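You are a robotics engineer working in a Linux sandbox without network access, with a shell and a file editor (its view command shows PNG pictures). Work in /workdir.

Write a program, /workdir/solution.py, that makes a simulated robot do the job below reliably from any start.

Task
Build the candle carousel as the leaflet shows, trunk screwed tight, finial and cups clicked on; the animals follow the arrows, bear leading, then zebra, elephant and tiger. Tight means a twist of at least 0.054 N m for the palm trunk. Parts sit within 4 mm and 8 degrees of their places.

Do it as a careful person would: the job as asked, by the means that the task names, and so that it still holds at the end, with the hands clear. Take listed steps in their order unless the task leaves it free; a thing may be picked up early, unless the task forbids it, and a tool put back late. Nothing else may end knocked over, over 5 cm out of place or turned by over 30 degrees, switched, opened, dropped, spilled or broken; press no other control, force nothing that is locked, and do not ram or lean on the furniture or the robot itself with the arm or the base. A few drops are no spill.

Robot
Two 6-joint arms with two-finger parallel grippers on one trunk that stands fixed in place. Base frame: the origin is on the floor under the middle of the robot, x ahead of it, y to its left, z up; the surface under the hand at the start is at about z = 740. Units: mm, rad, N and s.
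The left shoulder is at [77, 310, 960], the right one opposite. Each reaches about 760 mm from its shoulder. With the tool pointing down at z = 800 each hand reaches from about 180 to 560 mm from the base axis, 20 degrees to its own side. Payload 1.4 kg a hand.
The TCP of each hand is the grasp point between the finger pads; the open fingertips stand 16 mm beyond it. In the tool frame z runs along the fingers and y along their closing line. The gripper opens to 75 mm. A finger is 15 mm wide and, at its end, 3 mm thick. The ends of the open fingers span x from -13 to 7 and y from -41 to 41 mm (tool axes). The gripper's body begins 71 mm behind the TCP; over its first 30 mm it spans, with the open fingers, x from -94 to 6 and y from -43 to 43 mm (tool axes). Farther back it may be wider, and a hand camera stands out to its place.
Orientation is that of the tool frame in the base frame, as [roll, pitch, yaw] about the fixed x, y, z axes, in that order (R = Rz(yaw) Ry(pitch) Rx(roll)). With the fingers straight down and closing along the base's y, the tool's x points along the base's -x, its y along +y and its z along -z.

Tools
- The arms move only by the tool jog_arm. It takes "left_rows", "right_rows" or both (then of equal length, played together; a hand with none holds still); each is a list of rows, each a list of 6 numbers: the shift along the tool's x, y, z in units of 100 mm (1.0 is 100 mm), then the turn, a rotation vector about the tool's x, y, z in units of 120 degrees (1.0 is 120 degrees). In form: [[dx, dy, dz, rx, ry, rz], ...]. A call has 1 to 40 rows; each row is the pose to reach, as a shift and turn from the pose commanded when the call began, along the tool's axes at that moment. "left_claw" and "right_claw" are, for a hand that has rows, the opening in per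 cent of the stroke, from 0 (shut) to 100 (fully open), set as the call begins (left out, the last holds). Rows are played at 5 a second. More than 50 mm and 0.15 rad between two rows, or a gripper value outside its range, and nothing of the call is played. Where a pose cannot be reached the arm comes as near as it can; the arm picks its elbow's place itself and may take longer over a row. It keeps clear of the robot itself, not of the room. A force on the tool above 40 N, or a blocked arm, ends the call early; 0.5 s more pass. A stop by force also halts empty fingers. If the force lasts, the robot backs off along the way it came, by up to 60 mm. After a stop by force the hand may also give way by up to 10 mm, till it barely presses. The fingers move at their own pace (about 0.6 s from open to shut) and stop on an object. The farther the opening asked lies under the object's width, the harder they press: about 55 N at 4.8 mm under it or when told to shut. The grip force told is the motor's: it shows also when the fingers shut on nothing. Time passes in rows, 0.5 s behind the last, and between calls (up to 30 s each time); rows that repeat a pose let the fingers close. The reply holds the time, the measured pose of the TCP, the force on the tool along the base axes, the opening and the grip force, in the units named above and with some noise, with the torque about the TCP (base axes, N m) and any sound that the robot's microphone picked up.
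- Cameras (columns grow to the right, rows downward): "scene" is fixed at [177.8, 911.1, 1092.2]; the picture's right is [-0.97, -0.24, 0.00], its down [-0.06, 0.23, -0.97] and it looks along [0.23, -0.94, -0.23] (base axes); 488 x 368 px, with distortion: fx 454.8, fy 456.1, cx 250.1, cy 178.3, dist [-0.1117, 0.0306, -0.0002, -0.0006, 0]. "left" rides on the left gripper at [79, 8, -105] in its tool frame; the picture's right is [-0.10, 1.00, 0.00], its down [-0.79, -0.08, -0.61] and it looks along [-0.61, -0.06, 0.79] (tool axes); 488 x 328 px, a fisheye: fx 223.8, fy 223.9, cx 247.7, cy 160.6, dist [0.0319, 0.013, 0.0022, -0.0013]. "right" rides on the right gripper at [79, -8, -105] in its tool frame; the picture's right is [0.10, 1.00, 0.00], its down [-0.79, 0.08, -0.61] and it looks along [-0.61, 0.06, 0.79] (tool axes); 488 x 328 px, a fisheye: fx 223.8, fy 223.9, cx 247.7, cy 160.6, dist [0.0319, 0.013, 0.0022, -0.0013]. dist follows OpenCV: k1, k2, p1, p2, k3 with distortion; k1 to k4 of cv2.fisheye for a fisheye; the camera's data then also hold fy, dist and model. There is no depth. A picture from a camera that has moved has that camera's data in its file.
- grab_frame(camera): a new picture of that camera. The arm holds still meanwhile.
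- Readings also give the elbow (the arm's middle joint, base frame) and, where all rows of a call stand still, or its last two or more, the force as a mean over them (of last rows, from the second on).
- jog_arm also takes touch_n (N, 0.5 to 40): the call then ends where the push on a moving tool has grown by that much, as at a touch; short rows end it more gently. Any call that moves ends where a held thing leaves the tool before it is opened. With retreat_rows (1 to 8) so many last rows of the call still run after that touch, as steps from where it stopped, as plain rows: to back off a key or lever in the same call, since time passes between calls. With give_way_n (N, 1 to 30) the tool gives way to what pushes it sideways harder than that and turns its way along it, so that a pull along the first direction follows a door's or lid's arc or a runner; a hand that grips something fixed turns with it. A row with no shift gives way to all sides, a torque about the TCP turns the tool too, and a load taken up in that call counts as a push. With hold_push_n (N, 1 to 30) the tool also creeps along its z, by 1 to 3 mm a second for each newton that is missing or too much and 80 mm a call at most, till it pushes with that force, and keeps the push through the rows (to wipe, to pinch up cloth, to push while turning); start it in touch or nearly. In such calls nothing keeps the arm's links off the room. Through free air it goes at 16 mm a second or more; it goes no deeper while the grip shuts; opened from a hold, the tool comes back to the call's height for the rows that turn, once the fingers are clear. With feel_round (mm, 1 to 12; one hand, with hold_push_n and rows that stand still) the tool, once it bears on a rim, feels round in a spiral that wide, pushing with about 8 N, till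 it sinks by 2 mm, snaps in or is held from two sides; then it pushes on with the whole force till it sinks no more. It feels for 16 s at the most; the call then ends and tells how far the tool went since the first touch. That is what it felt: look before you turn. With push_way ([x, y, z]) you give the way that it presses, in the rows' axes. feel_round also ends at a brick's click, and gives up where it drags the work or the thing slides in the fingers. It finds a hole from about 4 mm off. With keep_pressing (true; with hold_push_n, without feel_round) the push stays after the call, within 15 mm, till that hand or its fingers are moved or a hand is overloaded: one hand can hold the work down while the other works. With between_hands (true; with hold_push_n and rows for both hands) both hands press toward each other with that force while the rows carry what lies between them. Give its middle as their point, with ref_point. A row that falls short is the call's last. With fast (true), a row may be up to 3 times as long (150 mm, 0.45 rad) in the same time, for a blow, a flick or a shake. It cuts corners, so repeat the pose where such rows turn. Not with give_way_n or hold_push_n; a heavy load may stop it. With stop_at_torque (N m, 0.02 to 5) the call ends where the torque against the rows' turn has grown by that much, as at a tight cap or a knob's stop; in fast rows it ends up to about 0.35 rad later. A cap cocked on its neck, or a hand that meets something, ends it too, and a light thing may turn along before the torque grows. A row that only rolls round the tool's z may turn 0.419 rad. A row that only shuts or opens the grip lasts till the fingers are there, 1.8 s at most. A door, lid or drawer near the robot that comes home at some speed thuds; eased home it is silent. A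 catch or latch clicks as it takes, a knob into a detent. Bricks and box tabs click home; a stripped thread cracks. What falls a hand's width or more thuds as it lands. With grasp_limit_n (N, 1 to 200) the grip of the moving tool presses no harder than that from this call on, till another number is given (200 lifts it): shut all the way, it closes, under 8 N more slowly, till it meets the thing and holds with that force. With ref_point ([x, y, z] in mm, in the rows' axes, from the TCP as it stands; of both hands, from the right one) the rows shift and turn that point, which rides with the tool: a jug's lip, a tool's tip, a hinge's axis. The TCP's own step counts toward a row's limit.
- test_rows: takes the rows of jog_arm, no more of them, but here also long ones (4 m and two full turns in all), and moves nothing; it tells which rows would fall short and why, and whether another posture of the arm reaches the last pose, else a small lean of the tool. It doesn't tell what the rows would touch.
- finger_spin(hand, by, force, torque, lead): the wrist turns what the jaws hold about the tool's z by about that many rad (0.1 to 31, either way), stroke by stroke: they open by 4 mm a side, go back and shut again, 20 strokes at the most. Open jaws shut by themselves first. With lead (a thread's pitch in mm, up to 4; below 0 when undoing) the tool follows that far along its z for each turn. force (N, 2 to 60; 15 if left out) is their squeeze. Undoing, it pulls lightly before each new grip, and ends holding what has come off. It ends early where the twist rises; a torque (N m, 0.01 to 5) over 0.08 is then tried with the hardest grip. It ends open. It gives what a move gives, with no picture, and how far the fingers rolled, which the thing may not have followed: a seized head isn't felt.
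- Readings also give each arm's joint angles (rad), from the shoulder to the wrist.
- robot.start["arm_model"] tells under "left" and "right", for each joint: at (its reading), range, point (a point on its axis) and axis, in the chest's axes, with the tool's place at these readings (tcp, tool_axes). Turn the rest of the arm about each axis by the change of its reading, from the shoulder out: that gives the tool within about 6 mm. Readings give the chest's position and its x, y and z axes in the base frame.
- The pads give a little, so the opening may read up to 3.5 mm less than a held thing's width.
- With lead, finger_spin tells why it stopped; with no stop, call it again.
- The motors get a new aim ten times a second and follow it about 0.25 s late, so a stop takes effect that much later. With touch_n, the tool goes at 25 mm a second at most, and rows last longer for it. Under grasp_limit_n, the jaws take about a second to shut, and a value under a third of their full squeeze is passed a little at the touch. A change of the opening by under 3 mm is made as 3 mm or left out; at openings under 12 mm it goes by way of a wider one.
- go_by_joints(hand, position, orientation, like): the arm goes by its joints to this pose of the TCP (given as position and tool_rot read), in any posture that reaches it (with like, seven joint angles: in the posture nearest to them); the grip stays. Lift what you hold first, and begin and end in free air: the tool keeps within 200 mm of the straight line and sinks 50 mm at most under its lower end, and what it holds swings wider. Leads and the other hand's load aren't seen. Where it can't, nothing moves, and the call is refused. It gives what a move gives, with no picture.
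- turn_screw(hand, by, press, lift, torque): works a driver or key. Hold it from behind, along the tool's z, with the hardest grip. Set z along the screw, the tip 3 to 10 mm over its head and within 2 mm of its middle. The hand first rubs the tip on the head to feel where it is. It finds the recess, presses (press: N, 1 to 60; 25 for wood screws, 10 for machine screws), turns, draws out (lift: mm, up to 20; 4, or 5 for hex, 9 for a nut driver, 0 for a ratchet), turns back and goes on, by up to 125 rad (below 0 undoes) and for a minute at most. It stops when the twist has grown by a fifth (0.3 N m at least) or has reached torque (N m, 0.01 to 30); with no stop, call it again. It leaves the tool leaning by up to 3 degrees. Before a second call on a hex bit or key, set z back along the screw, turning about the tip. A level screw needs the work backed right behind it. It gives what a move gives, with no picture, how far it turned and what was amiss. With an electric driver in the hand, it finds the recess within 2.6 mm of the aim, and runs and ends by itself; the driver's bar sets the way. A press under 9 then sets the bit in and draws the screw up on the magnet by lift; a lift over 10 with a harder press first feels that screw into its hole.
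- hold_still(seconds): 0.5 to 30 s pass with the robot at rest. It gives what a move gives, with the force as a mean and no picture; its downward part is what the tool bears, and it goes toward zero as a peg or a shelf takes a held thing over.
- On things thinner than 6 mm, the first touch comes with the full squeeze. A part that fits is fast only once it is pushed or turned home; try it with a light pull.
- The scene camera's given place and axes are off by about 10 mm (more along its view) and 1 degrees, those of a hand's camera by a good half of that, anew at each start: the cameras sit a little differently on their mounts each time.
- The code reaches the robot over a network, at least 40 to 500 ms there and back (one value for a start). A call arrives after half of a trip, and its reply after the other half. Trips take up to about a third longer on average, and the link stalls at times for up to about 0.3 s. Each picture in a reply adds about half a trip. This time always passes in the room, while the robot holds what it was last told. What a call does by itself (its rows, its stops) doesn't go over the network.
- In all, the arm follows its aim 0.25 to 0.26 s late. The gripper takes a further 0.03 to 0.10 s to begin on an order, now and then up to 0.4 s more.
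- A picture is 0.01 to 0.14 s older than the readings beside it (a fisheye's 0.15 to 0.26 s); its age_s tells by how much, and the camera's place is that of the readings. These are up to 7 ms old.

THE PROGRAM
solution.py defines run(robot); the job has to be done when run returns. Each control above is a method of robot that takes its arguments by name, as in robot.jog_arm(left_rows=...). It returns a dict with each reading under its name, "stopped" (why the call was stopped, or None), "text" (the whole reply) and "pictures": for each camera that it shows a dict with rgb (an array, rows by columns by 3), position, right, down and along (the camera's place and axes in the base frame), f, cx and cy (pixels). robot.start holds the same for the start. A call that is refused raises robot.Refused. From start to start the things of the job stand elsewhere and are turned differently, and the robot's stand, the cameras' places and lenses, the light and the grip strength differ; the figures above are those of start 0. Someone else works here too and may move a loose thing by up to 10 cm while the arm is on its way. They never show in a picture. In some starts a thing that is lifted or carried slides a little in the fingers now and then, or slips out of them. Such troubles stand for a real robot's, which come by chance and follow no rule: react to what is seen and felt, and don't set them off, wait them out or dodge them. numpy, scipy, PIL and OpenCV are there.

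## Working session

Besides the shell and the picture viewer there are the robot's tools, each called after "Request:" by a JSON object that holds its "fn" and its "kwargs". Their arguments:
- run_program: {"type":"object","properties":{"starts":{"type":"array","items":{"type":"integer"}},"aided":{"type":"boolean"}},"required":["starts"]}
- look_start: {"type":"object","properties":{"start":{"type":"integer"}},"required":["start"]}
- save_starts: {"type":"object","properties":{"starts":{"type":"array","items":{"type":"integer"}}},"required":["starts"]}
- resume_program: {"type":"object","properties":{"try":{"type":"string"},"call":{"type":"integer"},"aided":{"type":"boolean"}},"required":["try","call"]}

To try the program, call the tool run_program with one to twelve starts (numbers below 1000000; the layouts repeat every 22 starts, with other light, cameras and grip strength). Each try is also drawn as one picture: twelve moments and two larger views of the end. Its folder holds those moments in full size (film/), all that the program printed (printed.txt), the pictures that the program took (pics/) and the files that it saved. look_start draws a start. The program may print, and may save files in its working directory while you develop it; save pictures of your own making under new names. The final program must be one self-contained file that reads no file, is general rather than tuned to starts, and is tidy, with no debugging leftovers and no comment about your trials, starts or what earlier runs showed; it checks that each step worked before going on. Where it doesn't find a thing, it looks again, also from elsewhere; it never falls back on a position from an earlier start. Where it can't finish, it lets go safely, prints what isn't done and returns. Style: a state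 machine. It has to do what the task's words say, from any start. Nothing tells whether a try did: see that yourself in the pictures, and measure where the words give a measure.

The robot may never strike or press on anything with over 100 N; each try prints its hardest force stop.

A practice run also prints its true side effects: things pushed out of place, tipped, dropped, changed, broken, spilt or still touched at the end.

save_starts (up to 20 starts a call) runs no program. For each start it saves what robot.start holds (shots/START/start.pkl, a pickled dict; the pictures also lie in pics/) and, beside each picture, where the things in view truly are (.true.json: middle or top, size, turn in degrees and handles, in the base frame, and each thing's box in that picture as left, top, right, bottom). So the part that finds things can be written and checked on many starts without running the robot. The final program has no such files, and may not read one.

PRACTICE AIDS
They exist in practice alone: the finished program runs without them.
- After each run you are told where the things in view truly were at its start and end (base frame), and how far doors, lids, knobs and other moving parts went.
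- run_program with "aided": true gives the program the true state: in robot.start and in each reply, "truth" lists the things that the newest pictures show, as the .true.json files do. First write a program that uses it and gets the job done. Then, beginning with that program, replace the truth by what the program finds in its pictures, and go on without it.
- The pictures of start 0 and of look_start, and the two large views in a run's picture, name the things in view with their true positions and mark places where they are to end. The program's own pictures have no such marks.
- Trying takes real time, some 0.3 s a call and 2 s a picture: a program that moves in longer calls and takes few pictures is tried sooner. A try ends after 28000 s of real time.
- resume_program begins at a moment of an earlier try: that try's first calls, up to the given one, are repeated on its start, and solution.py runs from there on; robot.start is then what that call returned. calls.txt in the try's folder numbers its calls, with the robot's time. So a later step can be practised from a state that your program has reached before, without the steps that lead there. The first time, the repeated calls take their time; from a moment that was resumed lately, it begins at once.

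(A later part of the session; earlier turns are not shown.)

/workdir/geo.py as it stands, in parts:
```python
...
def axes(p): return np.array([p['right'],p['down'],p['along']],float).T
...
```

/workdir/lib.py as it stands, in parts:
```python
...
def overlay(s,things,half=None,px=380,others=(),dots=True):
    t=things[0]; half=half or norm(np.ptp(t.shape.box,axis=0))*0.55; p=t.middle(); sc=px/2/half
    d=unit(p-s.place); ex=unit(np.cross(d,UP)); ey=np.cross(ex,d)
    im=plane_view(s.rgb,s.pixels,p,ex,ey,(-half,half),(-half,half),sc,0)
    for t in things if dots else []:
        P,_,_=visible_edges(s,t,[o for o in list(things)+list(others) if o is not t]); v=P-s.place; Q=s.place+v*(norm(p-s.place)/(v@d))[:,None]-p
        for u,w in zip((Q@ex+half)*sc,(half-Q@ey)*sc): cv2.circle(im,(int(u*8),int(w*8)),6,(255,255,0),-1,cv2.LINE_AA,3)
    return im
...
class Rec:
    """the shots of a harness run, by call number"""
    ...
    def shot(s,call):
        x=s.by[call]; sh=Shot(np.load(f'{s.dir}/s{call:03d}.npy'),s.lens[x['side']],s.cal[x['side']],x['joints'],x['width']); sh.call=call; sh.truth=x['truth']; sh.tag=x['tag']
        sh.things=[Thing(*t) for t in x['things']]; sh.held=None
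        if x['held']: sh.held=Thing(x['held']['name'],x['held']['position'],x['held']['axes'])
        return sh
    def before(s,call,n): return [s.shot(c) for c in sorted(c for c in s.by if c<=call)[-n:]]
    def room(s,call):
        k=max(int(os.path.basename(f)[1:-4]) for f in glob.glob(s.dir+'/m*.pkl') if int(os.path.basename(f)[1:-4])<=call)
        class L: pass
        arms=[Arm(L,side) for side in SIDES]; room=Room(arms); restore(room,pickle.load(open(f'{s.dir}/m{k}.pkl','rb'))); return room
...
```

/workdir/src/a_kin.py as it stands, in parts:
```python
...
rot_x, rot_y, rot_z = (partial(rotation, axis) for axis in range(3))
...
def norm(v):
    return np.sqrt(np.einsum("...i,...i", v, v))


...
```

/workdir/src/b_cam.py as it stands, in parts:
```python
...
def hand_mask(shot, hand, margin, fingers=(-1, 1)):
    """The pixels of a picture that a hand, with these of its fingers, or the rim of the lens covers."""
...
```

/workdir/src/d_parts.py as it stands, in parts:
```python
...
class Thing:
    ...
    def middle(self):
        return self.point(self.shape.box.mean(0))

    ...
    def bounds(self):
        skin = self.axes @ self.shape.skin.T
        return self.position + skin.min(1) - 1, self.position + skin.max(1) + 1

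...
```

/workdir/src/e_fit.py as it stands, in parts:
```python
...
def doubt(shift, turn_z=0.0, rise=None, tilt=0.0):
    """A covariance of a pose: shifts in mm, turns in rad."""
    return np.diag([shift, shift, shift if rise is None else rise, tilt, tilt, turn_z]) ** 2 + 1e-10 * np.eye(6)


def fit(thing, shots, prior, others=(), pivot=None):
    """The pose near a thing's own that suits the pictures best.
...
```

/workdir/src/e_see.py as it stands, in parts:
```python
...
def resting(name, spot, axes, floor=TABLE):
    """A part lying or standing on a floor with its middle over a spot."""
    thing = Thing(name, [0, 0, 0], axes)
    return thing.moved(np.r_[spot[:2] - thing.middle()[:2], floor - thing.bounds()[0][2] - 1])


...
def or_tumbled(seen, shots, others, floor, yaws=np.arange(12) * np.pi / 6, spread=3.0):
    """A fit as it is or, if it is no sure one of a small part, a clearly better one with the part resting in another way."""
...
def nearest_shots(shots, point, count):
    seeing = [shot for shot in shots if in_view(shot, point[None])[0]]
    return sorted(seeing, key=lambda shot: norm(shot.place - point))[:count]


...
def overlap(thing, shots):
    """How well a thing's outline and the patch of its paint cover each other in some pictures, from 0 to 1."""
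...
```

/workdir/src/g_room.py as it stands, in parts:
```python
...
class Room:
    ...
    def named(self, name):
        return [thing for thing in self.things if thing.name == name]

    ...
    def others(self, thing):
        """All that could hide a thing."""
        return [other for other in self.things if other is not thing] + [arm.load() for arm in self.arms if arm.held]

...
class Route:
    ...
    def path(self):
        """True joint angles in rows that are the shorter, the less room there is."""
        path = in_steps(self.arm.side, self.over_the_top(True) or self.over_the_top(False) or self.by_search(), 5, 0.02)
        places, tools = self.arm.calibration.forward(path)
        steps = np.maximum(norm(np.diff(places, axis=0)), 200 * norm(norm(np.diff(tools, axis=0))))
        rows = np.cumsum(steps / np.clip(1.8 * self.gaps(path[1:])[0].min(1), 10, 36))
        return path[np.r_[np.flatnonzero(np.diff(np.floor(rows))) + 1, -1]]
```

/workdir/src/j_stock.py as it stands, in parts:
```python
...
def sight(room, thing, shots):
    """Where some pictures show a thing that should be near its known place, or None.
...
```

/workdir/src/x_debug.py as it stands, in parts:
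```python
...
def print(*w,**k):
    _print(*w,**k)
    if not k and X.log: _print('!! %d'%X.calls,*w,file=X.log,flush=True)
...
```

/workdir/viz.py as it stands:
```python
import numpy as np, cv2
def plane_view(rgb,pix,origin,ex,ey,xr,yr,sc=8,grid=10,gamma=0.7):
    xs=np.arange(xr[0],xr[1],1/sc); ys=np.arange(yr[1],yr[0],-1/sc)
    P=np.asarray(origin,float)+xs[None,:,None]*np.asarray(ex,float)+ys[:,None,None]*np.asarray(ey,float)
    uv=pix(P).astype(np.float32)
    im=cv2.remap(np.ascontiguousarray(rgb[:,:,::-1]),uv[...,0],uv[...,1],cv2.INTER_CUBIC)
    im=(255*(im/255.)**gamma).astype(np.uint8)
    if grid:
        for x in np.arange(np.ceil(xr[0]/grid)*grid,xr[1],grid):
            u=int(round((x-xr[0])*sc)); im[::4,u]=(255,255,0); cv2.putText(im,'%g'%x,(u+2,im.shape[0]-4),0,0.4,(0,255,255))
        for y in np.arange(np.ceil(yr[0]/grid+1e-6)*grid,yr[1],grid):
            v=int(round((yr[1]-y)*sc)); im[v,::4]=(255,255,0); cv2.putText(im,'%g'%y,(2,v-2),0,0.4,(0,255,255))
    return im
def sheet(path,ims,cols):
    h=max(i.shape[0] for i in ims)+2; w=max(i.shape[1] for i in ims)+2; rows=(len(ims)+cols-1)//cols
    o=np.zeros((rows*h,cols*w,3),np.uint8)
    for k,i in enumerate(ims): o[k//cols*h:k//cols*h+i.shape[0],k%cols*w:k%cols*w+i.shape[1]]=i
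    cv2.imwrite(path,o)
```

```bash
cd /workdir; cat src/d_parts.py | sed -n 1,244p; cat lib.py
```

```text
# ------------------------------------------------------------------ shapes

SIGHT_STEPS = np.cumsum(np.r_[1.0, np.geomspace(0.9, 11, 24)])   # where a line of sight is tried for what hides a point


class Solid:
    """An anticlockwise outline in x and z, spun round z or drawn out to both sides along y."""

    CELL, BORDER = 0.25, 24.0

    def __init__(self, outline, half_width=None, at=(0, 0, 0), plain=False):
        self.outline, self.half_width, self.at = np.array(outline, float), half_width, np.array(at, float)
        whole = self.outline
        if half_width is None and whole[:, 0].min() == 0:
            whole = np.where(whole[:, :1] == 0, whole - [3, 0], whole)
        self.low, self.high = whole.min(0) - self.BORDER, whole.max(0) + self.BORDER
        inside = np.zeros(np.ceil((self.high - self.low) / self.CELL).astype(int)[::-1] + 1, np.uint8)
        cv2.fillPoly(inside, [np.round((whole - self.low) / self.CELL * 16).astype(np.int32)], 1, shift=4)
        outer, inner = (cv2.distanceTransform(m, cv2.DIST_L2, cv2.DIST_MASK_PRECISE) for m in (1 - inside, inside))
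        self.field = (outer - inner + inside) * self.CELL
        self.edges = np.zeros((0, 4, 3)) if plain else self.spun_edges() if half_width is None else self.drawn_edges()
        self.edges[:, 0] += self.at
        reach = np.abs(self.outline[:, 0]).max()
        across = reach if half_width is None else half_width
        self.box = self.at + [[-reach, -across, self.outline[:, 1].min()], [reach, across, self.outline[:, 1].max()]]

    def skin(self, spacing):
        """Points spread over its surface."""
        points = []
        for start, run, _, _ in self.sides():
            for point in np.linspace(start, start + run, int(np.ceil(norm(run) / spacing)), endpoint=False):
                if self.half_width is None:
                    count = 4 * int(np.ceil(point[0] * np.pi / 2 / spacing)) or 1
                    points += list(rot_z(np.arange(count) * 2 * np.pi / count) @ point)
                else:
                    points += [point + [0, y, 0] for y in (-self.half_width, self.half_width)]
        return self.at + points

    def sides(self):
        """For each side of the outline: its start and run, its normal and that of the side before."""
        start = np.insert(self.outline, 1, 0, axis=1)
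        run = np.roll(start, -1, 0) - start
        normal = unit(np.cross(run, [0, 1, 0])) * -1
        return zip(start, run, normal, np.roll(normal, 1, 0))

    def spun_edges(self):
        """Bits of edge as rows of: middle, run, and the normals of the two faces that meet there."""
        count = int(np.clip(self.outline[:, 0].max() * 5, 24, 160))
        step = 2 * np.pi / count
        bits = []
        for start, run, normal, before in self.sides():
            if start[0] > 0:
                bits.append([start, [0, start[0] * step, 0], normal, before])
            if run[2] != 0 and start[0] + run[0] / 2 > 0:
                bits += [[p, r, rot_z(step / 2) @ normal, rot_z(-step / 2) @ normal] for p, r in cut(start, run)]
        return np.vstack([np.array(bits) @ rot_z(step * k).T for k in range(count)])

    def drawn_edges(self):
        out = np.array([0.0, 1.0, 0.0])
        bits = []
        for start, run, normal, before in self.sides():
            bits += [[p, r, normal, before] for p, r in cut(start - self.half_width * out, 2 * self.half_width * out)]
            for way in (out, -out):
                bits += [[p, r, normal, way] for p, r in cut(start + self.half_width * way, run)]
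        return np.array(bits)

    def distance(self, points):
        p = points - self.at
        flat = np.stack([np.hypot(p[:, 0], p[:, 1]) if self.half_width is None else p[:, 0], p[:, 2]], 1)
        near = np.clip(flat, self.low, self.high)
        column, row = ((near - self.low) / self.CELL + 0.5).astype(int).T
        distance = self.field[row, column] + norm(flat - near)
        if self.half_width is None:
            return distance
        beside = np.abs(p[:, 1]) - self.half_width
        return np.where(np.minimum(distance, beside) > 0, np.hypot(distance, beside), np.maximum(distance, beside))


def cut(start, run):
    """A straight line in bits, each as its middle and its run."""
    count = int(np.clip(np.ceil(norm(run) / 1.3), 1, 50))
    return [(start + run * (k + 0.5) / count, run / count) for k in range(count)]


def drawing(corners, z):
    """The edges of a closed figure on a level face."""
    start = np.insert(np.array(corners, float), 2, z, axis=1)
    return np.array([[p, r, UP, UP] for a, b in zip(start, np.roll(start, -1, 0)) for p, r in cut(a, b - a)])


def rod(radius, top, bottom=0.0, **rest):
    return Solid([(0, bottom), (radius, bottom), (radius, top), (0, top)], **rest)


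def tube(radius, bore, top):
    return Solid([(bore, 0), (radius, 0), (radius, top), (bore, top)])


def pin(radius, top, bottom, bevel, **rest):
    return Solid([(0, bottom), (radius, bottom), (radius, top - bevel), (radius - bevel, top), (0, top)], **rest)


def block(length, width, height, **rest):
    return Solid([(-length / 2, 0), (length / 2, 0), (length / 2, height), (-length / 2, height)], width / 2, **rest)


def vanes(count, half_rim, tilt):
    """The rims of thin vanes round the z axis, from half of one rim as radius, half width and height."""
    radius, across, height = np.vstack([half_rim, np.multiply(half_rim, [1, -1, 1])[::-1]]).T
    rim = np.stack([radius, across * np.cos(tilt), height + across * np.sin(tilt)], 1)
    return rim @ rot_z(np.arange(count) * 2 * np.pi / count).mT


class Shape:
    """Solids, drawn figures and thin sheets that make up a part; its origin is the middle of its underside.

    Its bulk is room that it takes up without filling it.
    """

    def __init__(self, *solids, figures=(), sheets=np.zeros((0, 3, 3)), bulk=()):
        self.solids, self.opaque, self.sheets = solids + bulk, solids, sheets
        rims = [[[p, r, UP, -UP] for a, b in zip(rim, rim[1:]) for p, r in cut(a, b - a)] for rim in sheets]
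        self.edges = np.vstack([s.edges for s in solids] + list(figures) + rims)
        bend = (self.edges[:, 2] * self.edges[:, 3]).sum(1)
        self.sharp = (bend < 0.8) | (np.arange(len(bend)) >= sum(len(s.edges) for s in solids))
        self.box = np.array([np.min([s.box[0] for s in self.solids], 0), np.max([s.box[1] for s in self.solids], 0)])
        self.height = self.box[1, 2]
        self.skins = [s.skin(6 + norm(np.ptp(self.box, axis=0)) / 25) for s in self.solids]
        self.skin = np.vstack(self.skins)

    def distance(self, points):
        return np.min([s.distance(points) for s in self.solids], 0)

    def hides(self, points, ways):
        """Which points it hides from a camera that lies these ways from them."""
        sight = points[:, None] + ways[:, None] * SIGHT_STEPS[:, None]
        near = ((sight > self.box[0]) & (sight < self.box[1])).all(-1)
        near[near] = np.min([s.distance(sight[near]) for s in self.opaque], 0) < -0.2
        return near.any(1) | screened(self.sheets, points, ways)


def screened(sheets, points, ways):
    """Which of some rays meet a thin sheet."""
    middles = np.repeat(sheets.mean(1), sheets.shape[1], 0)
    a, b = (corners.reshape(-1, 3) - middles for corners in (sheets, np.roll(sheets, 1, 1)))
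    to_plane = np.linalg.inv(np.stack([a, b, np.cross(a, b)], -1) + 1e-6 * np.eye(3))
    starts, runs = (points - middles[:, None]) @ to_plane.mT, ways @ to_plane.mT
    lengths = -starts[..., 2] / (runs[..., 2] + 1e-12)
    u, v, _ = np.moveaxis(starts + lengths[..., None] * runs, -1, 0)
    return ((lengths > 2) & (u >= 0) & (v >= 0) & (u + v <= 1)).any(0)


def animal(outline):
    return Shape(block(30, 16, 8), Solid(outline, 6.0))


QUARTERS = np.arange(4) * np.pi / 2
BASE_TOP, STUD_RADIUS, STUD_TOP = 18.0, 78.0, 27.0
DISC_TOP, POCKET_FLOOR, POCKET_RADIUS, HUB_TOP = 11.0, 4.0, 36.0, 33.5
WOOD_TOP = 68.0
RACK_TOP, RACK_FLOOR = 18.0, 8.0
POCKET = np.array([[-8.3, -15.3], [8.3, -15.3], [8.3, 15.3], [-8.3, 15.3]]) + [POCKET_RADIUS, 0]

RACK_HOLES = np.array([[x, -25.0] for x in (-102.5, -52.5, -2.5, 47.5)])
CIRCLE = np.array([heading(a)[:2] for a in np.arange(20) * np.pi / 10])
LEAF = [(8.5, 2.9, 6.8), (13, 5.6, 9), (19, 6.8, 9.9), (27, 5.2, 8), (35.6, 0.3, 2.6)]
BLADE = [(11.5, 4.5, 9), (60.2, 14.7, 9), (64.3, 13.8, 9), (66, 11.2, 9)]

SHAPES = {
    "rack": Shape(block(249, 92, RACK_TOP), figures=[drawing(9.3 * CIRCLE + hole, RACK_TOP) for hole in RACK_HOLES]),
    "base": Shape(Solid([(0, 0), (98, 0), (98, 13), (93, BASE_TOP), (0, BASE_TOP)]), pin(3, 60, BASE_TOP, 1),
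                  *(pin(3, STUD_TOP, BASE_TOP, 0.8, at=STUD_RADIUS * heading(a + np.pi / 4)) for a in QUARTERS)),
    "collar": Shape(Solid([(3.25, 0), (8.7, 0), (9.7, 1), (9.7, 15), (8.7, 16), (3.25, 16)])),
    "turntable": Shape(rod(54, DISC_TOP), pin(10, HUB_TOP, DISC_TOP, 0.6), pin(3, 43, HUB_TOP, 0.8),
                       figures=[drawing(POCKET @ rot_z(a)[:2, :2].T, DISC_TOP) for a in QUARTERS]),
    "bear": animal([(-14.3, 8), (-5.5, 8), (-5, 15), (3, 15.5), (3.5, 8), (12, 8), (11.5, 20), (22, 23), (22.2, 25),
                    (20.5, 28.5), (16.5, 30), (15, 35), (12, 35.3), (10, 32.5), (4, 35.5), (-8, 34.8), (-15.3, 30.5),
                    (-16.5, 18.5)]),
    "zebra": animal([(-14, 8), (-8.8, 8), (-8, 21.2), (5.8, 21.2), (6.6, 8), (11.2, 8), (11.5, 24.2), (14.4, 34),
                     (19.6, 30.5), (22, 33.2), (12.2, 45.5), (4.7, 33), (-11, 33), (-13.8, 31), (-16.2, 26),
                     (-17.2, 19.3), (-14.3, 21.2)]),
    "elephant": animal([(-15, 8), (-7.2, 8), (-6.5, 17.3), (2.2, 17.2), (2.5, 8), (9.6, 8), (10, 23.2), (15.6, 24.2),
                        (17.4, 11.7), (21, 11.7), (22.2, 22.7), (20.5, 33.5), (15.2, 39.8), (8.4, 40.4), (3.5, 37.5),
                        (-8.2, 37.8), (-15, 33.5), (-17.4, 24.7)]),
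    "tiger": animal([(-13.5, 8), (-7.9, 8), (-6.9, 17.2), (6.7, 17.2), (7.7, 8), (13.3, 8), (13.4, 21.5), (19, 22.5),
                     (22, 25.5), (21.3, 29.5), (18, 32), (16.5, 34.5), (11, 29.5), (-12.5, 28.7), (-16, 27.8),
                     (-18.4, 35.6), (-20.7, 34.6), (-18.4, 25.3), (-14.5, 22.8)]),
    "trunk": Shape(rod(8.5, WOOD_TOP), pin(3, 130, WOOD_TOP, 1)),
    "crown": Shape(tube(8, 3.3, 22), sheets=vanes(6, LEAF, 0.0), bulk=(rod(36, 9, plain=True),)),
    "fan": Shape(tube(11, 3.3, 28), sheets=vanes(8, BLADE, 0.36), bulk=(rod(66, 13, plain=True),)),
    "finial": Shape(Solid([(3.2, 0), (9, 0), (9, 3), (6, 4.5), (6, 7), (8, 10), (9.7, 12.7), (10.2, 15.5), (9.7, 18.3),
                           (8, 21.2), (5.5, 23.4), (2.8, 25.2), (0, 27.5), (0, 10), (3.2, 10)])),
    "cup": Shape(Solid([(3.2, 0), (8.2, 0), (8.2, 11), (14, 12.5), (14, 13.7), (8.7, 12.8), (8.7, 30), (6.9, 30), (6.9, 14), (0, 14),
                        (0, 10), (3.2, 10)])),
    "candle": Shape(Solid([(0, 0), (5.3, 0), (6.3, 1.5), (6.3, 54), (1.8, 62), (0, 62)])),
}
MANNED_TURNTABLE = Shape(rod(54, DISC_TOP, plain=True), rod(46, 48, plain=True))
# On the trunk these two spin freely, so their vanes count as discs.
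SEATED_SHAPES = {"crown": Shape(*SHAPES["crown"].solids), "fan": Shape(*SHAPES["fan"].solids, pin(3, 38, 28, 1))}


class Thing:
    """A shape at a place."""

    def __init__(self, name, position, axes=np.eye(3), shape=None):
        self.name, self.position, self.axes = name, np.array(position, float), axes
        self.shape = shape or SHAPES[name]
        self.seat, self.fast, self.sought = None, False, False

    def point(self, local):
        return self.position + np.asarray(local, float) @ self.axes.T

    def middle(self):
        return self.point(self.shape.box.mean(0))

    def yaw(self):
        return bearing(self.axes[:, 0])

    def moved(self, position=None, axes=None):
        return Thing(self.name, self.position if position is None else position,
                     self.axes if axes is None else axes, self.shape)

    def take(self, other):
        """Adopts another's pose."""
        self.position, self.axes = other.position, other.axes

    def bounds(self):
        skin = self.axes @ self.shape.skin.T
        return self.position + skin.min(1) - 1, self.position + skin.max(1) + 1

    def hides(self, points, ways):
        return self.shape.hides((points - self.position) @ self.axes, ways @ self.axes)

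    def distance(self, points, limit):
        """How far each of some points lies outside it, up to the limit."""
        limit, near = np.broadcast_to(limit, len(points)), np.arange(len(points))
        low, high = self.bounds()
        for k in (2, 1, 0):
            near = near[np.abs(points[near, k] - (low[k] + high[k]) / 2) < (high[k] - low[k]) / 2 + limit[near]]
        distance = limit.astype(float)
        if len(near):
            distance[near] = np.minimum(self.shape.distance((points[near] - self.position) @ self.axes), limit[near])
        return distance
import pickle,sys,numpy as np,cv2
exec(''.join(open('/workdir/src/'+f).read() for f in sorted(f for f in __import__('os').listdir('/workdir/src') if f.endswith('.py'))))
RACK_CANDLES = np.array([[x, 25.0, RACK_FLOOR] for x in (-102.5, -52.5, -2.5, 47.5)])
from viz import *
import json,glob
np.set_printoptions(precision=2,suppress=True,linewidth=190)
def load(run):
    d=pickle.load(open(f'/workdir/runs/{run}/shots.pkl','rb')); c=pickle.load(open(f'/workdir/runs/{run}/cal.pkl','rb'))
    cals={}
    for s in SIDES:
        cals[s]=Calibration(s); v=c[s].get('values',np.zeros(15)); cals[s].values[:len(v)]=v
    lens={}
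    for s in SIDES:
        j=json.load(open((sorted(glob.glob(f'/workdir/runs/{run}/pics/*_{s}.json'))+[f'/workdir/start0/pics/000_{s}.json'])[0]))
        j['rgb']=d[0]['rgb']; lens[s]=Lens(j)
    o=[]
    for x in d:
        sh=Shot(x['rgb'],lens[x['side']],cals[x['side']],x['joints'],x['width']); sh.slack=x['slack']; sh.locate(); sh.tag=x['tag']; sh.truth=x['truth']; o.append(sh)
    return o,cals

SC=np.r_[[1e3]*6,1,1,1,[1e3]*3,1,1,1,1e3,1e3]
def load_old(run):
    L=pickle.load(open('/workdir/runs/'+run+'/log.pkl','rb')); cal={s:Calibration(s) for s in SIDES}; shots=[]; play={s:0 for s in SIDES}; lastq={}
    for r in L:
        if 'cmd' in r:
            s=r['cmd'][0]; q0=(1 if s=='right' else -1)*r[s+'_joint angles'][0]; w=r[s+'_width']
            play[s]=np.clip(play[s]-(q0-lastq.get(s,q0)),-PLAY,PLAY); lastq[s]=q0
        elif r['tag'] in('cal','claw'):
            s=list(r['pictures'])[0]; p=r['pictures'][s]; q=joints_of_picture(s,p); q[0]+=play[s]
            shots.append(Shot(p['rgb'],Lens(p),cal[s],q,w)); shots[-1].truth=r.get('truth'); shots[-1].tag=r['tag']
    return shots,cal

def overlay(s,things,half=None,px=380,others=(),dots=True):
    t=things[0]; half=half or norm(np.ptp(t.shape.box,axis=0))*0.55; p=t.middle(); sc=px/2/half
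    d=unit(p-s.place); ex=unit(np.cross(d,UP)); ey=np.cross(ex,d)
    im=plane_view(s.rgb,s.pixels,p,ex,ey,(-half,half),(-half,half),sc,0)
    for t in things if dots else []:
        P,_,_=visible_edges(s,t,[o for o in list(things)+list(others) if o is not t]); v=P-s.place; Q=s.place+v*(norm(p-s.place)/(v@d))[:,None]-p
        for u,w in zip((Q@ex+half)*sc,(half-Q@ey)*sc): cv2.circle(im,(int(u*8),int(w*8)),6,(255,255,0),-1,cv2.LINE_AA,3)
    return im
def truth_things(T):
    o=[]
    for t in T:
        n=t['name'].split()[-1]; R=rot_z(np.radians(t['yaw'])); th=Thing(n,[0,0,0],R)
        c=th.shape.box.mean(0)
        if n in('bear','zebra','elephant','tiger'): x=th.shape.solids[1].outline[:,0]; c[0]=(x.min()+x.max())/2
        th.position=np.array(t['centre'])-R@c
        if not t['tilt']: th.position[2]=t['foot_top_z'][0]
        th.tilt=t['tilt']; o.append(th)
    C=sorted([t for t in o if t.name=='candle'],key=lambda t:t.position[0])
    if len(C)==4 and all(abs(t.position[2]-748)<1 for t in C):
        R=rot_z(bearing(C[3].position-C[0].position)); r=Thing('rack',np.mean([t.position for t in C],0)-R@RACK_CANDLES.mean(0),R); r.tilt=0; o.append(r)
    return o
def all_truth(S):
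    T={}
    for s in S:
        for t in s.truth or []: T[(t['name'],tuple(t['centre']))]=t
    return list(T.values())
def best_shots(S,t,n=6):
    p=t.middle(); o=[s for s in S if in_view(s,p[None])[0]]; o.sort(key=lambda s:norm(s.place-p)); return o[:n]
def load_cal(run,upto=None):
    import os
    f=f'/workdir/runs/{run}/d{upto}.pkl'; S,c=load(run); n=upto or sum(s.tag=='cal' for s in S)
    if os.path.exists(f):
        v,sl=pickle.load(open(f,'rb'))
        for s in SIDES: c[s].values=v[s]; v[s][6:9]=v[s][6:9]@MOUNT[s][1]
        for s,x in zip(S,sl): s.slack=x
    else:
        for s in S: s.slack=np.zeros(6); s.locate()
        calibrate(S[:n],[c['right'],c['left']]); pickle.dump(({s:c[s].values for s in SIDES},[s.slack for s in S]),open(f,'wb'))
    for s in S: s.locate(); s.covered=hand_mask(s,s,3)
    return S,c
RUNS=[f'040_start{n}' for n in range(44,55)]+[f'041_start{n}' for n in range(55,66)]
def mosaic(S,z=750.,step=1.):
    xs=np.arange(900,120,-step); ys=np.arange(620,-620,-step); P=np.stack(np.broadcast_arrays(xs[:,None],ys[None],z),-1)
    best=np.zeros(P.shape[:2]); im=np.zeros(P.shape,np.uint8)
    for s in S:
        v=s.place-P; q=unit(v)[...,2]**4/norm(v)*in_view(s,P); m=q>best; best[m]=q[m]; im[m]=sample(s.rgb,s.pixels(P))[m]
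    im=np.ascontiguousarray(im[...,::-1])
    for x in range(200,900,100): im[int((900-x)/step),::6]=(255,255,0); cv2.putText(im,str(x),(2,int((900-x)/step)),0,.4,(0,255,255))
    for y in range(-600,601,100): im[::6,int((620-y)/step)]=(255,255,0); cv2.putText(im,str(y),(int((620-y)/step),im.shape[0]-4),0,.4,(0,255,255))
    return im
def load_all(k):
    S,c=load_cal(RUNS[k])
    for side in SIDES: c[side].table_hue=table_hue([s for s in S if s.side==side])
    return S,c
PAL=np.array([[0,0,0],[110,110,110],[255,255,255],[255,120,60],[160,220,240],[0,220,255],[30,60,130],[0,128,255],[0,0,255],[0,200,0]],np.uint8)
def load_found(k):
    S,c=load_all(k); K,V=pickle.load(open(f'/workdir/runs/{RUNS[k]}/found.pkl','rb'))
    for s,v in zip(SIDES,V): c[s].values=v; v[6:9]=v[6:9]@MOUNT[s][1]
    for s in S: s.locate()
    o=[]
    for d in K: t=Thing(d['name'],d['position']); vars(t).update(d); o.append(t)
    return S,c,o

class Rec:
    """the shots of a harness run, by call number"""
    def __init__(s,run):
        s.dir=glob.glob(f'/workdir/runs/*{run}')[-1] if not run.startswith('0') else f'/workdir/runs/{run}'
        s.dir=sorted(glob.glob(f'/workdir/runs/*_start{run}'))[-1] if run.isdigit() else s.dir
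        s.d,c=pickle.load(open(s.dir+'/shots2.pkl','rb')); s.cal={}; s.lens={}
        for side in SIDES:
            s.cal[side]=Calibration(side); vars(s.cal[side]).update(c[side])
            if os.path.basename(s.dir)<'049': s.cal[side].values[6:9]=s.cal[side].values[6:9]@MOUNT[side][1]
            j=json.load(open((sorted(glob.glob(f'{s.dir}/pics/*_{side}.json')))[0])); j['rgb']=np.zeros((328,488,3)); s.lens[side]=Lens(j)
        s.by={x['call']:x for x in s.d}
    def shot(s,call):
        x=s.by[call]; sh=Shot(np.load(f'{s.dir}/s{call:03d}.npy'),s.lens[x['side']],s.cal[x['side']],x['joints'],x['width']); sh.call=call; sh.truth=x['truth']; sh.tag=x['tag']
        sh.things=[Thing(*t) for t in x['things']]; sh.held=None
        if x['held']: sh.held=Thing(x['held']['name'],x['held']['position'],x['held']['axes'])
        return sh
    def before(s,call,n): return [s.shot(c) for c in sorted(c for c in s.by if c<=call)[-n:]]
    def room(s,call):
        k=max(int(os.path.basename(f)[1:-4]) for f in glob.glob(s.dir+'/m*.pkl') if int(os.path.basename(f)[1:-4])<=call)
        class L: pass
        arms=[Arm(L,side) for side in SIDES]; room=Room(arms); restore(room,pickle.load(open(f'{s.dir}/m{k}.pkl','rb'))); return room
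def label(im,t):
    im=np.ascontiguousarray(im); cv2.putText(im,str(t),(4,14),0,.5,(0,0,0),3); cv2.putText(im,str(t),(4,14),0,.5,(255,255,255),1); return im
```

```bash
cd /workdir; cat > h31.py <<'E'
from lib import *
import lib,time
lib.__dict__['trace']=lambda *w:print('   ',*[('%.2f'%x if isinstance(x,float) else x) for x in w])
R=Rec('058_start153')
for call,n in ((390,None),(797,3),(809,3)):
    if n is None: continue
    S=R.before(call,n); room=R.room(call); print(call,[s.call for s in S])
    for s in S: s.covered=hand_mask(s,s,3)
    f=room.named('finial')[0]; print(f.position,f.axes[:,2],f.middle())
    seen=sight(room,f,S) or f
    t0=time.time()
    seen=fit(f,S,doubt(4,0.15,2,0.15),room.others(f)); 
    t=or_tumbled(seen,S,room.others(f),f.bounds()[0][2]+1); print(t.position,t.axes[:,2],t.middle(),t.match,time.time()-t0)
    ims=[]
    for s in S: ims.append(np.hstack([overlay(s,[seen],half=30,px=300,dots=False),overlay(s,[seen],half=30,px=300),overlay(s,[t],half=30,px=300)]))
    if call==797: cv2.imwrite('v/a.png',np.vstack(ims))
E
python3 h31.py; cat h23.py
```

```text
797 [792, 795, 797]
[ 686.66 -171.67  748.95] [-0.89 -0.45  0.09] [ 674.4  -177.8   750.15]
    sight finial [ 683.53 -173.33  748.49] moved [-3.13 -1.66 -0.47] [-0.4   1.35 12.22] 0.49 128.74
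    tumbled finial 0.52 0.70 [0.81 0.56 0.18] 0.86 0.73
[ 666.75 -185.66  746.85] [0.81 0.56 0.18] [ 677.89 -177.99  749.33] 0.6967547419060804 0.6394562721252441
809 [797, 807, 809]
[ 682.04 -175.09  749.09] [-0.79 -0.61  0.08] [ 671.24 -183.53  750.22]
    sight finial [ 679.18 -177.39  749.43] moved [-2.87 -2.3   0.33] [-0.74  1.05  3.43] 0.37 147.68
    tumbled finial 0.41 0.38 [-0.73 -0.67  0.12] 0.09 0.10
[ 676.69 -179.81  750.52] [-0.73 -0.68  0.13] [ 666.72 -189.1   752.38] 0.4051927806568961 0.6195917129516602
from lib import *
import lib,time
for d in sorted(glob.glob('runs/%s_start*'%sys.argv[1])):
    R=Rec(os.path.basename(d)); k=min(int(os.path.basename(f)[1:-4]) for f in glob.glob(d+'/m*.pkl')); room=R.room(k)
    S=[R.shot(c) for c in sorted(R.by) if R.by[c]['tag']=='survey']; t0=time.time()
    names=SMALL_THINGS[1]; known=[t for t in room.things if t.name not in names]; f=Chart(S,TABLE_LOW,TABLE_HIGH).find(list(names),known); o=[]
    for t in room.things:
        if t.name in ANIMALS:
            s=[x for x in f if x.name==t.name]
            o.append('%s %s'%(t.name[0],'NONE' if not s else '%.0fmm %.0fdeg m%.2f'%(norm(s[0].position-t.position),np.degrees(norm(turn_between(s[0].axes,t.axes))),s[0].match)))
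    print(d[5:],len(f),' | '.join(o),'%.0fs'%(time.time()-t0),flush=True)
```

View /workdir/v/a.png

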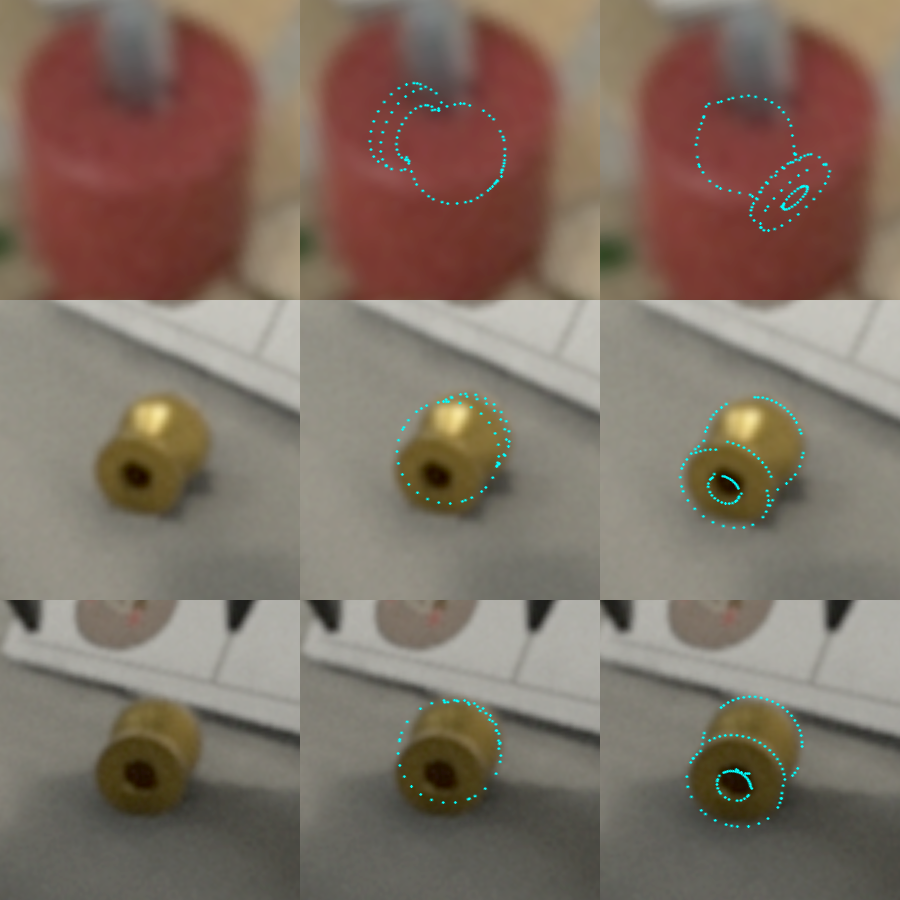

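```bash
cd /workdir; cat > h32.py <<'E'
from lib import *
import lib,time
lib.__dict__['trace']=lambda *w:None
for d in sorted(sum((glob.glob('runs/%s_start*'%b) for b in sys.argv[1:]),[])):
  try:
    R=Rec(os.path.basename(d)); k=min(int(os.path.basename(f)[1:-4]) for f in glob.glob(d+'/m*.pkl')); room=R.room(k)
    S=[R.shot(c) for c in sorted(R.by) if R.by[c]['tag']=='survey']; o=[]
    for s in S: s.covered=hand_mask(s,s,3)
    T=[t for s in S for t in s.truth or [] if t['name'].endswith('finial')]
    for f in room.things:
        if f.axes[2,2]<0.7:
            sh=nearest_shots(S,f.middle(),8); a=fit(f,sh,doubt(2,0.05,0.3),room.others(f))
            rev=[fit(resting(f.name,f.middle()+sft*f.axes[:,2],rot_z(np.pi)@f.axes),sh,doubt(3,0.2,0.5,0.04),room.others(f)) for sft in (-4,0,4)]
            b=max(rev,key=lambda x:x.match)
            o.append('%s at %s m%.2f ov%.2f | rev m%.2f ov%.2f dot%.1f'%(f.name,f.middle()[:2].round(),a.match,overlap(a,sh),b.match,overlap(b,sh),b.axes[:,2]@a.axes[:,2])+(' err %.1f %.1f'%(norm(a.middle()[:2]-T[0]['centre'][:2]),norm(b.middle()[:2]-T[0]['centre'][:2])) if T and f.name=='finial' else ''))
    print(d[5:],' || '.join(o),flush=True)
  except Exception as e: print(d,repr(e))
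E
python3 h32.py 058 056 > o1.txt & python3 h32.py 057 055 > o2.txt; wait; cat o1.txt o2.txt
```

```text
056_start112 finial at [678.  57.] m0.77 ov0.86 | rev m0.60 ov0.84 dot-1.0 err 1.2 3.3
056_start113 finial at [657. 107.] m0.75 ov0.85 | rev m0.57 ov0.77 dot-0.9 err 2.6 4.5
056_start114 finial at [ 722. -173.] m0.75 ov0.88 | rev m0.75 ov0.85 dot-1.0 err 5.5 1.4
056_start115 finial at [539.  20.] m0.73 ov0.76 | rev m0.59 ov0.69 dot-0.8 err 3.1 5.5 || cup at [430.  15.] m0.78 ov0.73 | rev m0.51 ov0.66 dot-0.7
056_start116 finial at [553.  49.] m0.75 ov0.85 | rev m0.46 ov0.28 dot-1.0 err 0.7 2.4
056_start117 finial at [604. -49.] m0.75 ov0.89 | rev m0.64 ov0.84 dot-1.0 err 1.8 7.7
056_start118 finial at [278. -27.] m0.82 ov0.85 | rev m0.65 ov0.85 dot-1.0 err 1.5 5.9
056_start119 finial at [610. 148.] m0.78 ov0.86 | rev m0.61 ov0.81 dot-0.9 err 2.7 6.9
056_start120 finial at [492. 174.] m0.81 ov0.87 | rev m0.49 ov0.71 dot-1.0 err 0.6 3.1
056_start121 finial at [207.  20.] m0.77 ov0.81 | rev m0.60 ov0.76 dot-1.0 err 2.1 1.6
056_start122 finial at [418. 107.] m0.79 ov0.87 | rev m0.53 ov0.81 dot-1.0 err 2.1 5.0
056_start123 finial at [556.  59.] m0.75 ov0.87 | rev m0.62 ov0.84 dot-1.0 err 2.3 6.7
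058_start132 finial at [609. -93.] m0.78 ov0.87 | rev m0.61 ov0.78 dot-1.0 err 3.2 6.7
058_start134 finial at [678.  56.] m0.80 ov0.86 | rev m0.56 ov0.80 dot-1.0 err 1.9 2.1
058_start138 finial at [553.  49.] m0.75 ov0.84 | rev m0.45 ov0.32 dot-1.0 err 0.8 3.1
058_start139 finial at [604. -50.] m0.74 ov0.87 | rev m0.66 ov0.86 dot-1.0 err 1.9 7.2
058_start140 finial at [277. -27.] m0.70 ov0.79 | rev m0.64 ov0.81 dot-1.0 err 2.3 6.7
058_start141 finial at [612. 147.] m0.79 ov0.86 | rev m0.62 ov0.82 dot-0.9 err 1.0 5.2
058_start142 finial at [492. 174.] m0.79 ov0.84 | rev m0.53 ov0.79 dot-1.0 err 0.9 3.9
058_start151 finial at [668. 142.] m0.77 ov0.83 | rev m0.58 ov0.79 dot-1.0 err 2.3 4.3
058_start152 finial at [687.  74.] m0.74 ov0.81 | rev m0.65 ov0.78 dot-1.0 err 3.0 5.9
058_start153 finial at [ 674. -178.] m0.68 ov0.83 | rev m0.72 ov0.82 dot-0.9 err 6.9 1.9
058_start157 finial at [656. 108.] m0.73 ov0.78 | rev m0.57 ov0.75 dot-0.9 err 4.2 5.4
058_start158 finial at [ 722. -174.] m0.82 ov0.88 | rev m0.77 ov0.88 dot-1.0 err 6.0 0.1
055_start100 finial at [419. 106.] m0.78 ov0.86 | rev m0.49 ov0.80 dot-1.0 err 0.7 4.7
055_start101 finial at [556.  58.] m0.77 ov0.86 | rev m0.60 ov0.82 dot-1.0 err 2.6 7.0
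055_start102 finial at [659.  22.] m0.75 ov0.83 | rev m0.56 ov0.79 dot-1.0 err 3.8 5.8
055_start103 finial at [555. -92.] m0.73 ov0.82 | rev m0.56 ov0.80 dot-1.0 err 2.4 4.5
055_start104 finial at [660. -50.] m0.74 ov0.86 | rev m0.66 ov0.77 dot-0.9 err 1.6 4.3
055_start105 finial at [680. 147.] m0.71 ov0.82 | rev m0.66 ov0.84 dot-1.0 err 2.8 7.7
055_start106 finial at [670.  75.] m0.71 ov0.83 | rev m0.58 ov0.81 dot-1.0 err 2.0 3.3
055_start107 finial at [667. 143.] m0.75 ov0.81 | rev m0.58 ov0.78 dot-1.0 err 3.2 5.9
055_start108 finial at [687.  75.] m0.74 ov0.83 | rev m0.64 ov0.80 dot-1.0 err 3.4 6.5
055_start109 finial at [ 674. -176.] m0.68 ov0.83 | rev m0.72 ov0.79 dot-0.9 err 7.3 3.2
055_start110 finial at [608. -92.] m0.75 ov0.88 | rev m0.60 ov0.80 dot-0.9 err 3.9 8.1
055_start111 finial at [439. 177.] m0.79 ov0.86 | rev m0.51 ov0.83 dot-1.0 err 4.2 3.8
057_start124 finial at [660.  23.] m0.77 ov0.84 | rev m0.55 ov0.79 dot-1.0 err 3.4 5.1
057_start125 finial at [556. -92.] m0.72 ov0.83 | rev m0.56 ov0.81 dot-1.0 err 1.4 5.4
057_start126 finial at [661. -51.] m0.71 ov0.85 | rev m0.62 ov0.81 dot-0.9 err 1.2 4.8
057_start127 finial at [681. 148.] m0.65 ov0.77 | rev m0.66 ov0.80 dot-1.0 err 2.1 5.8
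057_start128 finial at [671.  74.] m0.70 ov0.81 | rev m0.57 ov0.79 dot-1.0 err 1.8 3.5
057_start129 finial at [668. 143.] m0.80 ov0.85 | rev m0.58 ov0.80 dot-1.0 err 2.3 5.1
057_start130 finial at [687.  73.] m0.79 ov0.84 | rev m0.68 ov0.81 dot-0.9 err 1.8 6.6
057_start131 finial at [ 679. -175.] m0.76 ov0.85 | rev m0.70 ov0.85 dot-1.0 err 2.3 6.8
057_start133 finial at [439. 178.] m0.76 ov0.86 | rev m0.51 ov0.81 dot-1.0 err 3.9 4.5
057_start135 finial at [656. 108.] m0.75 ov0.83 | rev m0.57 ov0.77 dot-0.9 err 3.2 4.9
057_start136 finial at [ 723. -173.] m0.85 ov0.91 | rev m0.74 ov0.87 dot-1.0 err 5.1 1.6
057_start137 finial at [539.  20.] m0.69 ov0.80 | rev m0.57 ov0.73 dot-0.9 err 3.2 5.8 || cup at [430.  15.] m0.80 ov0.78 | rev m0.51 ov0.52 dot-0.8
```

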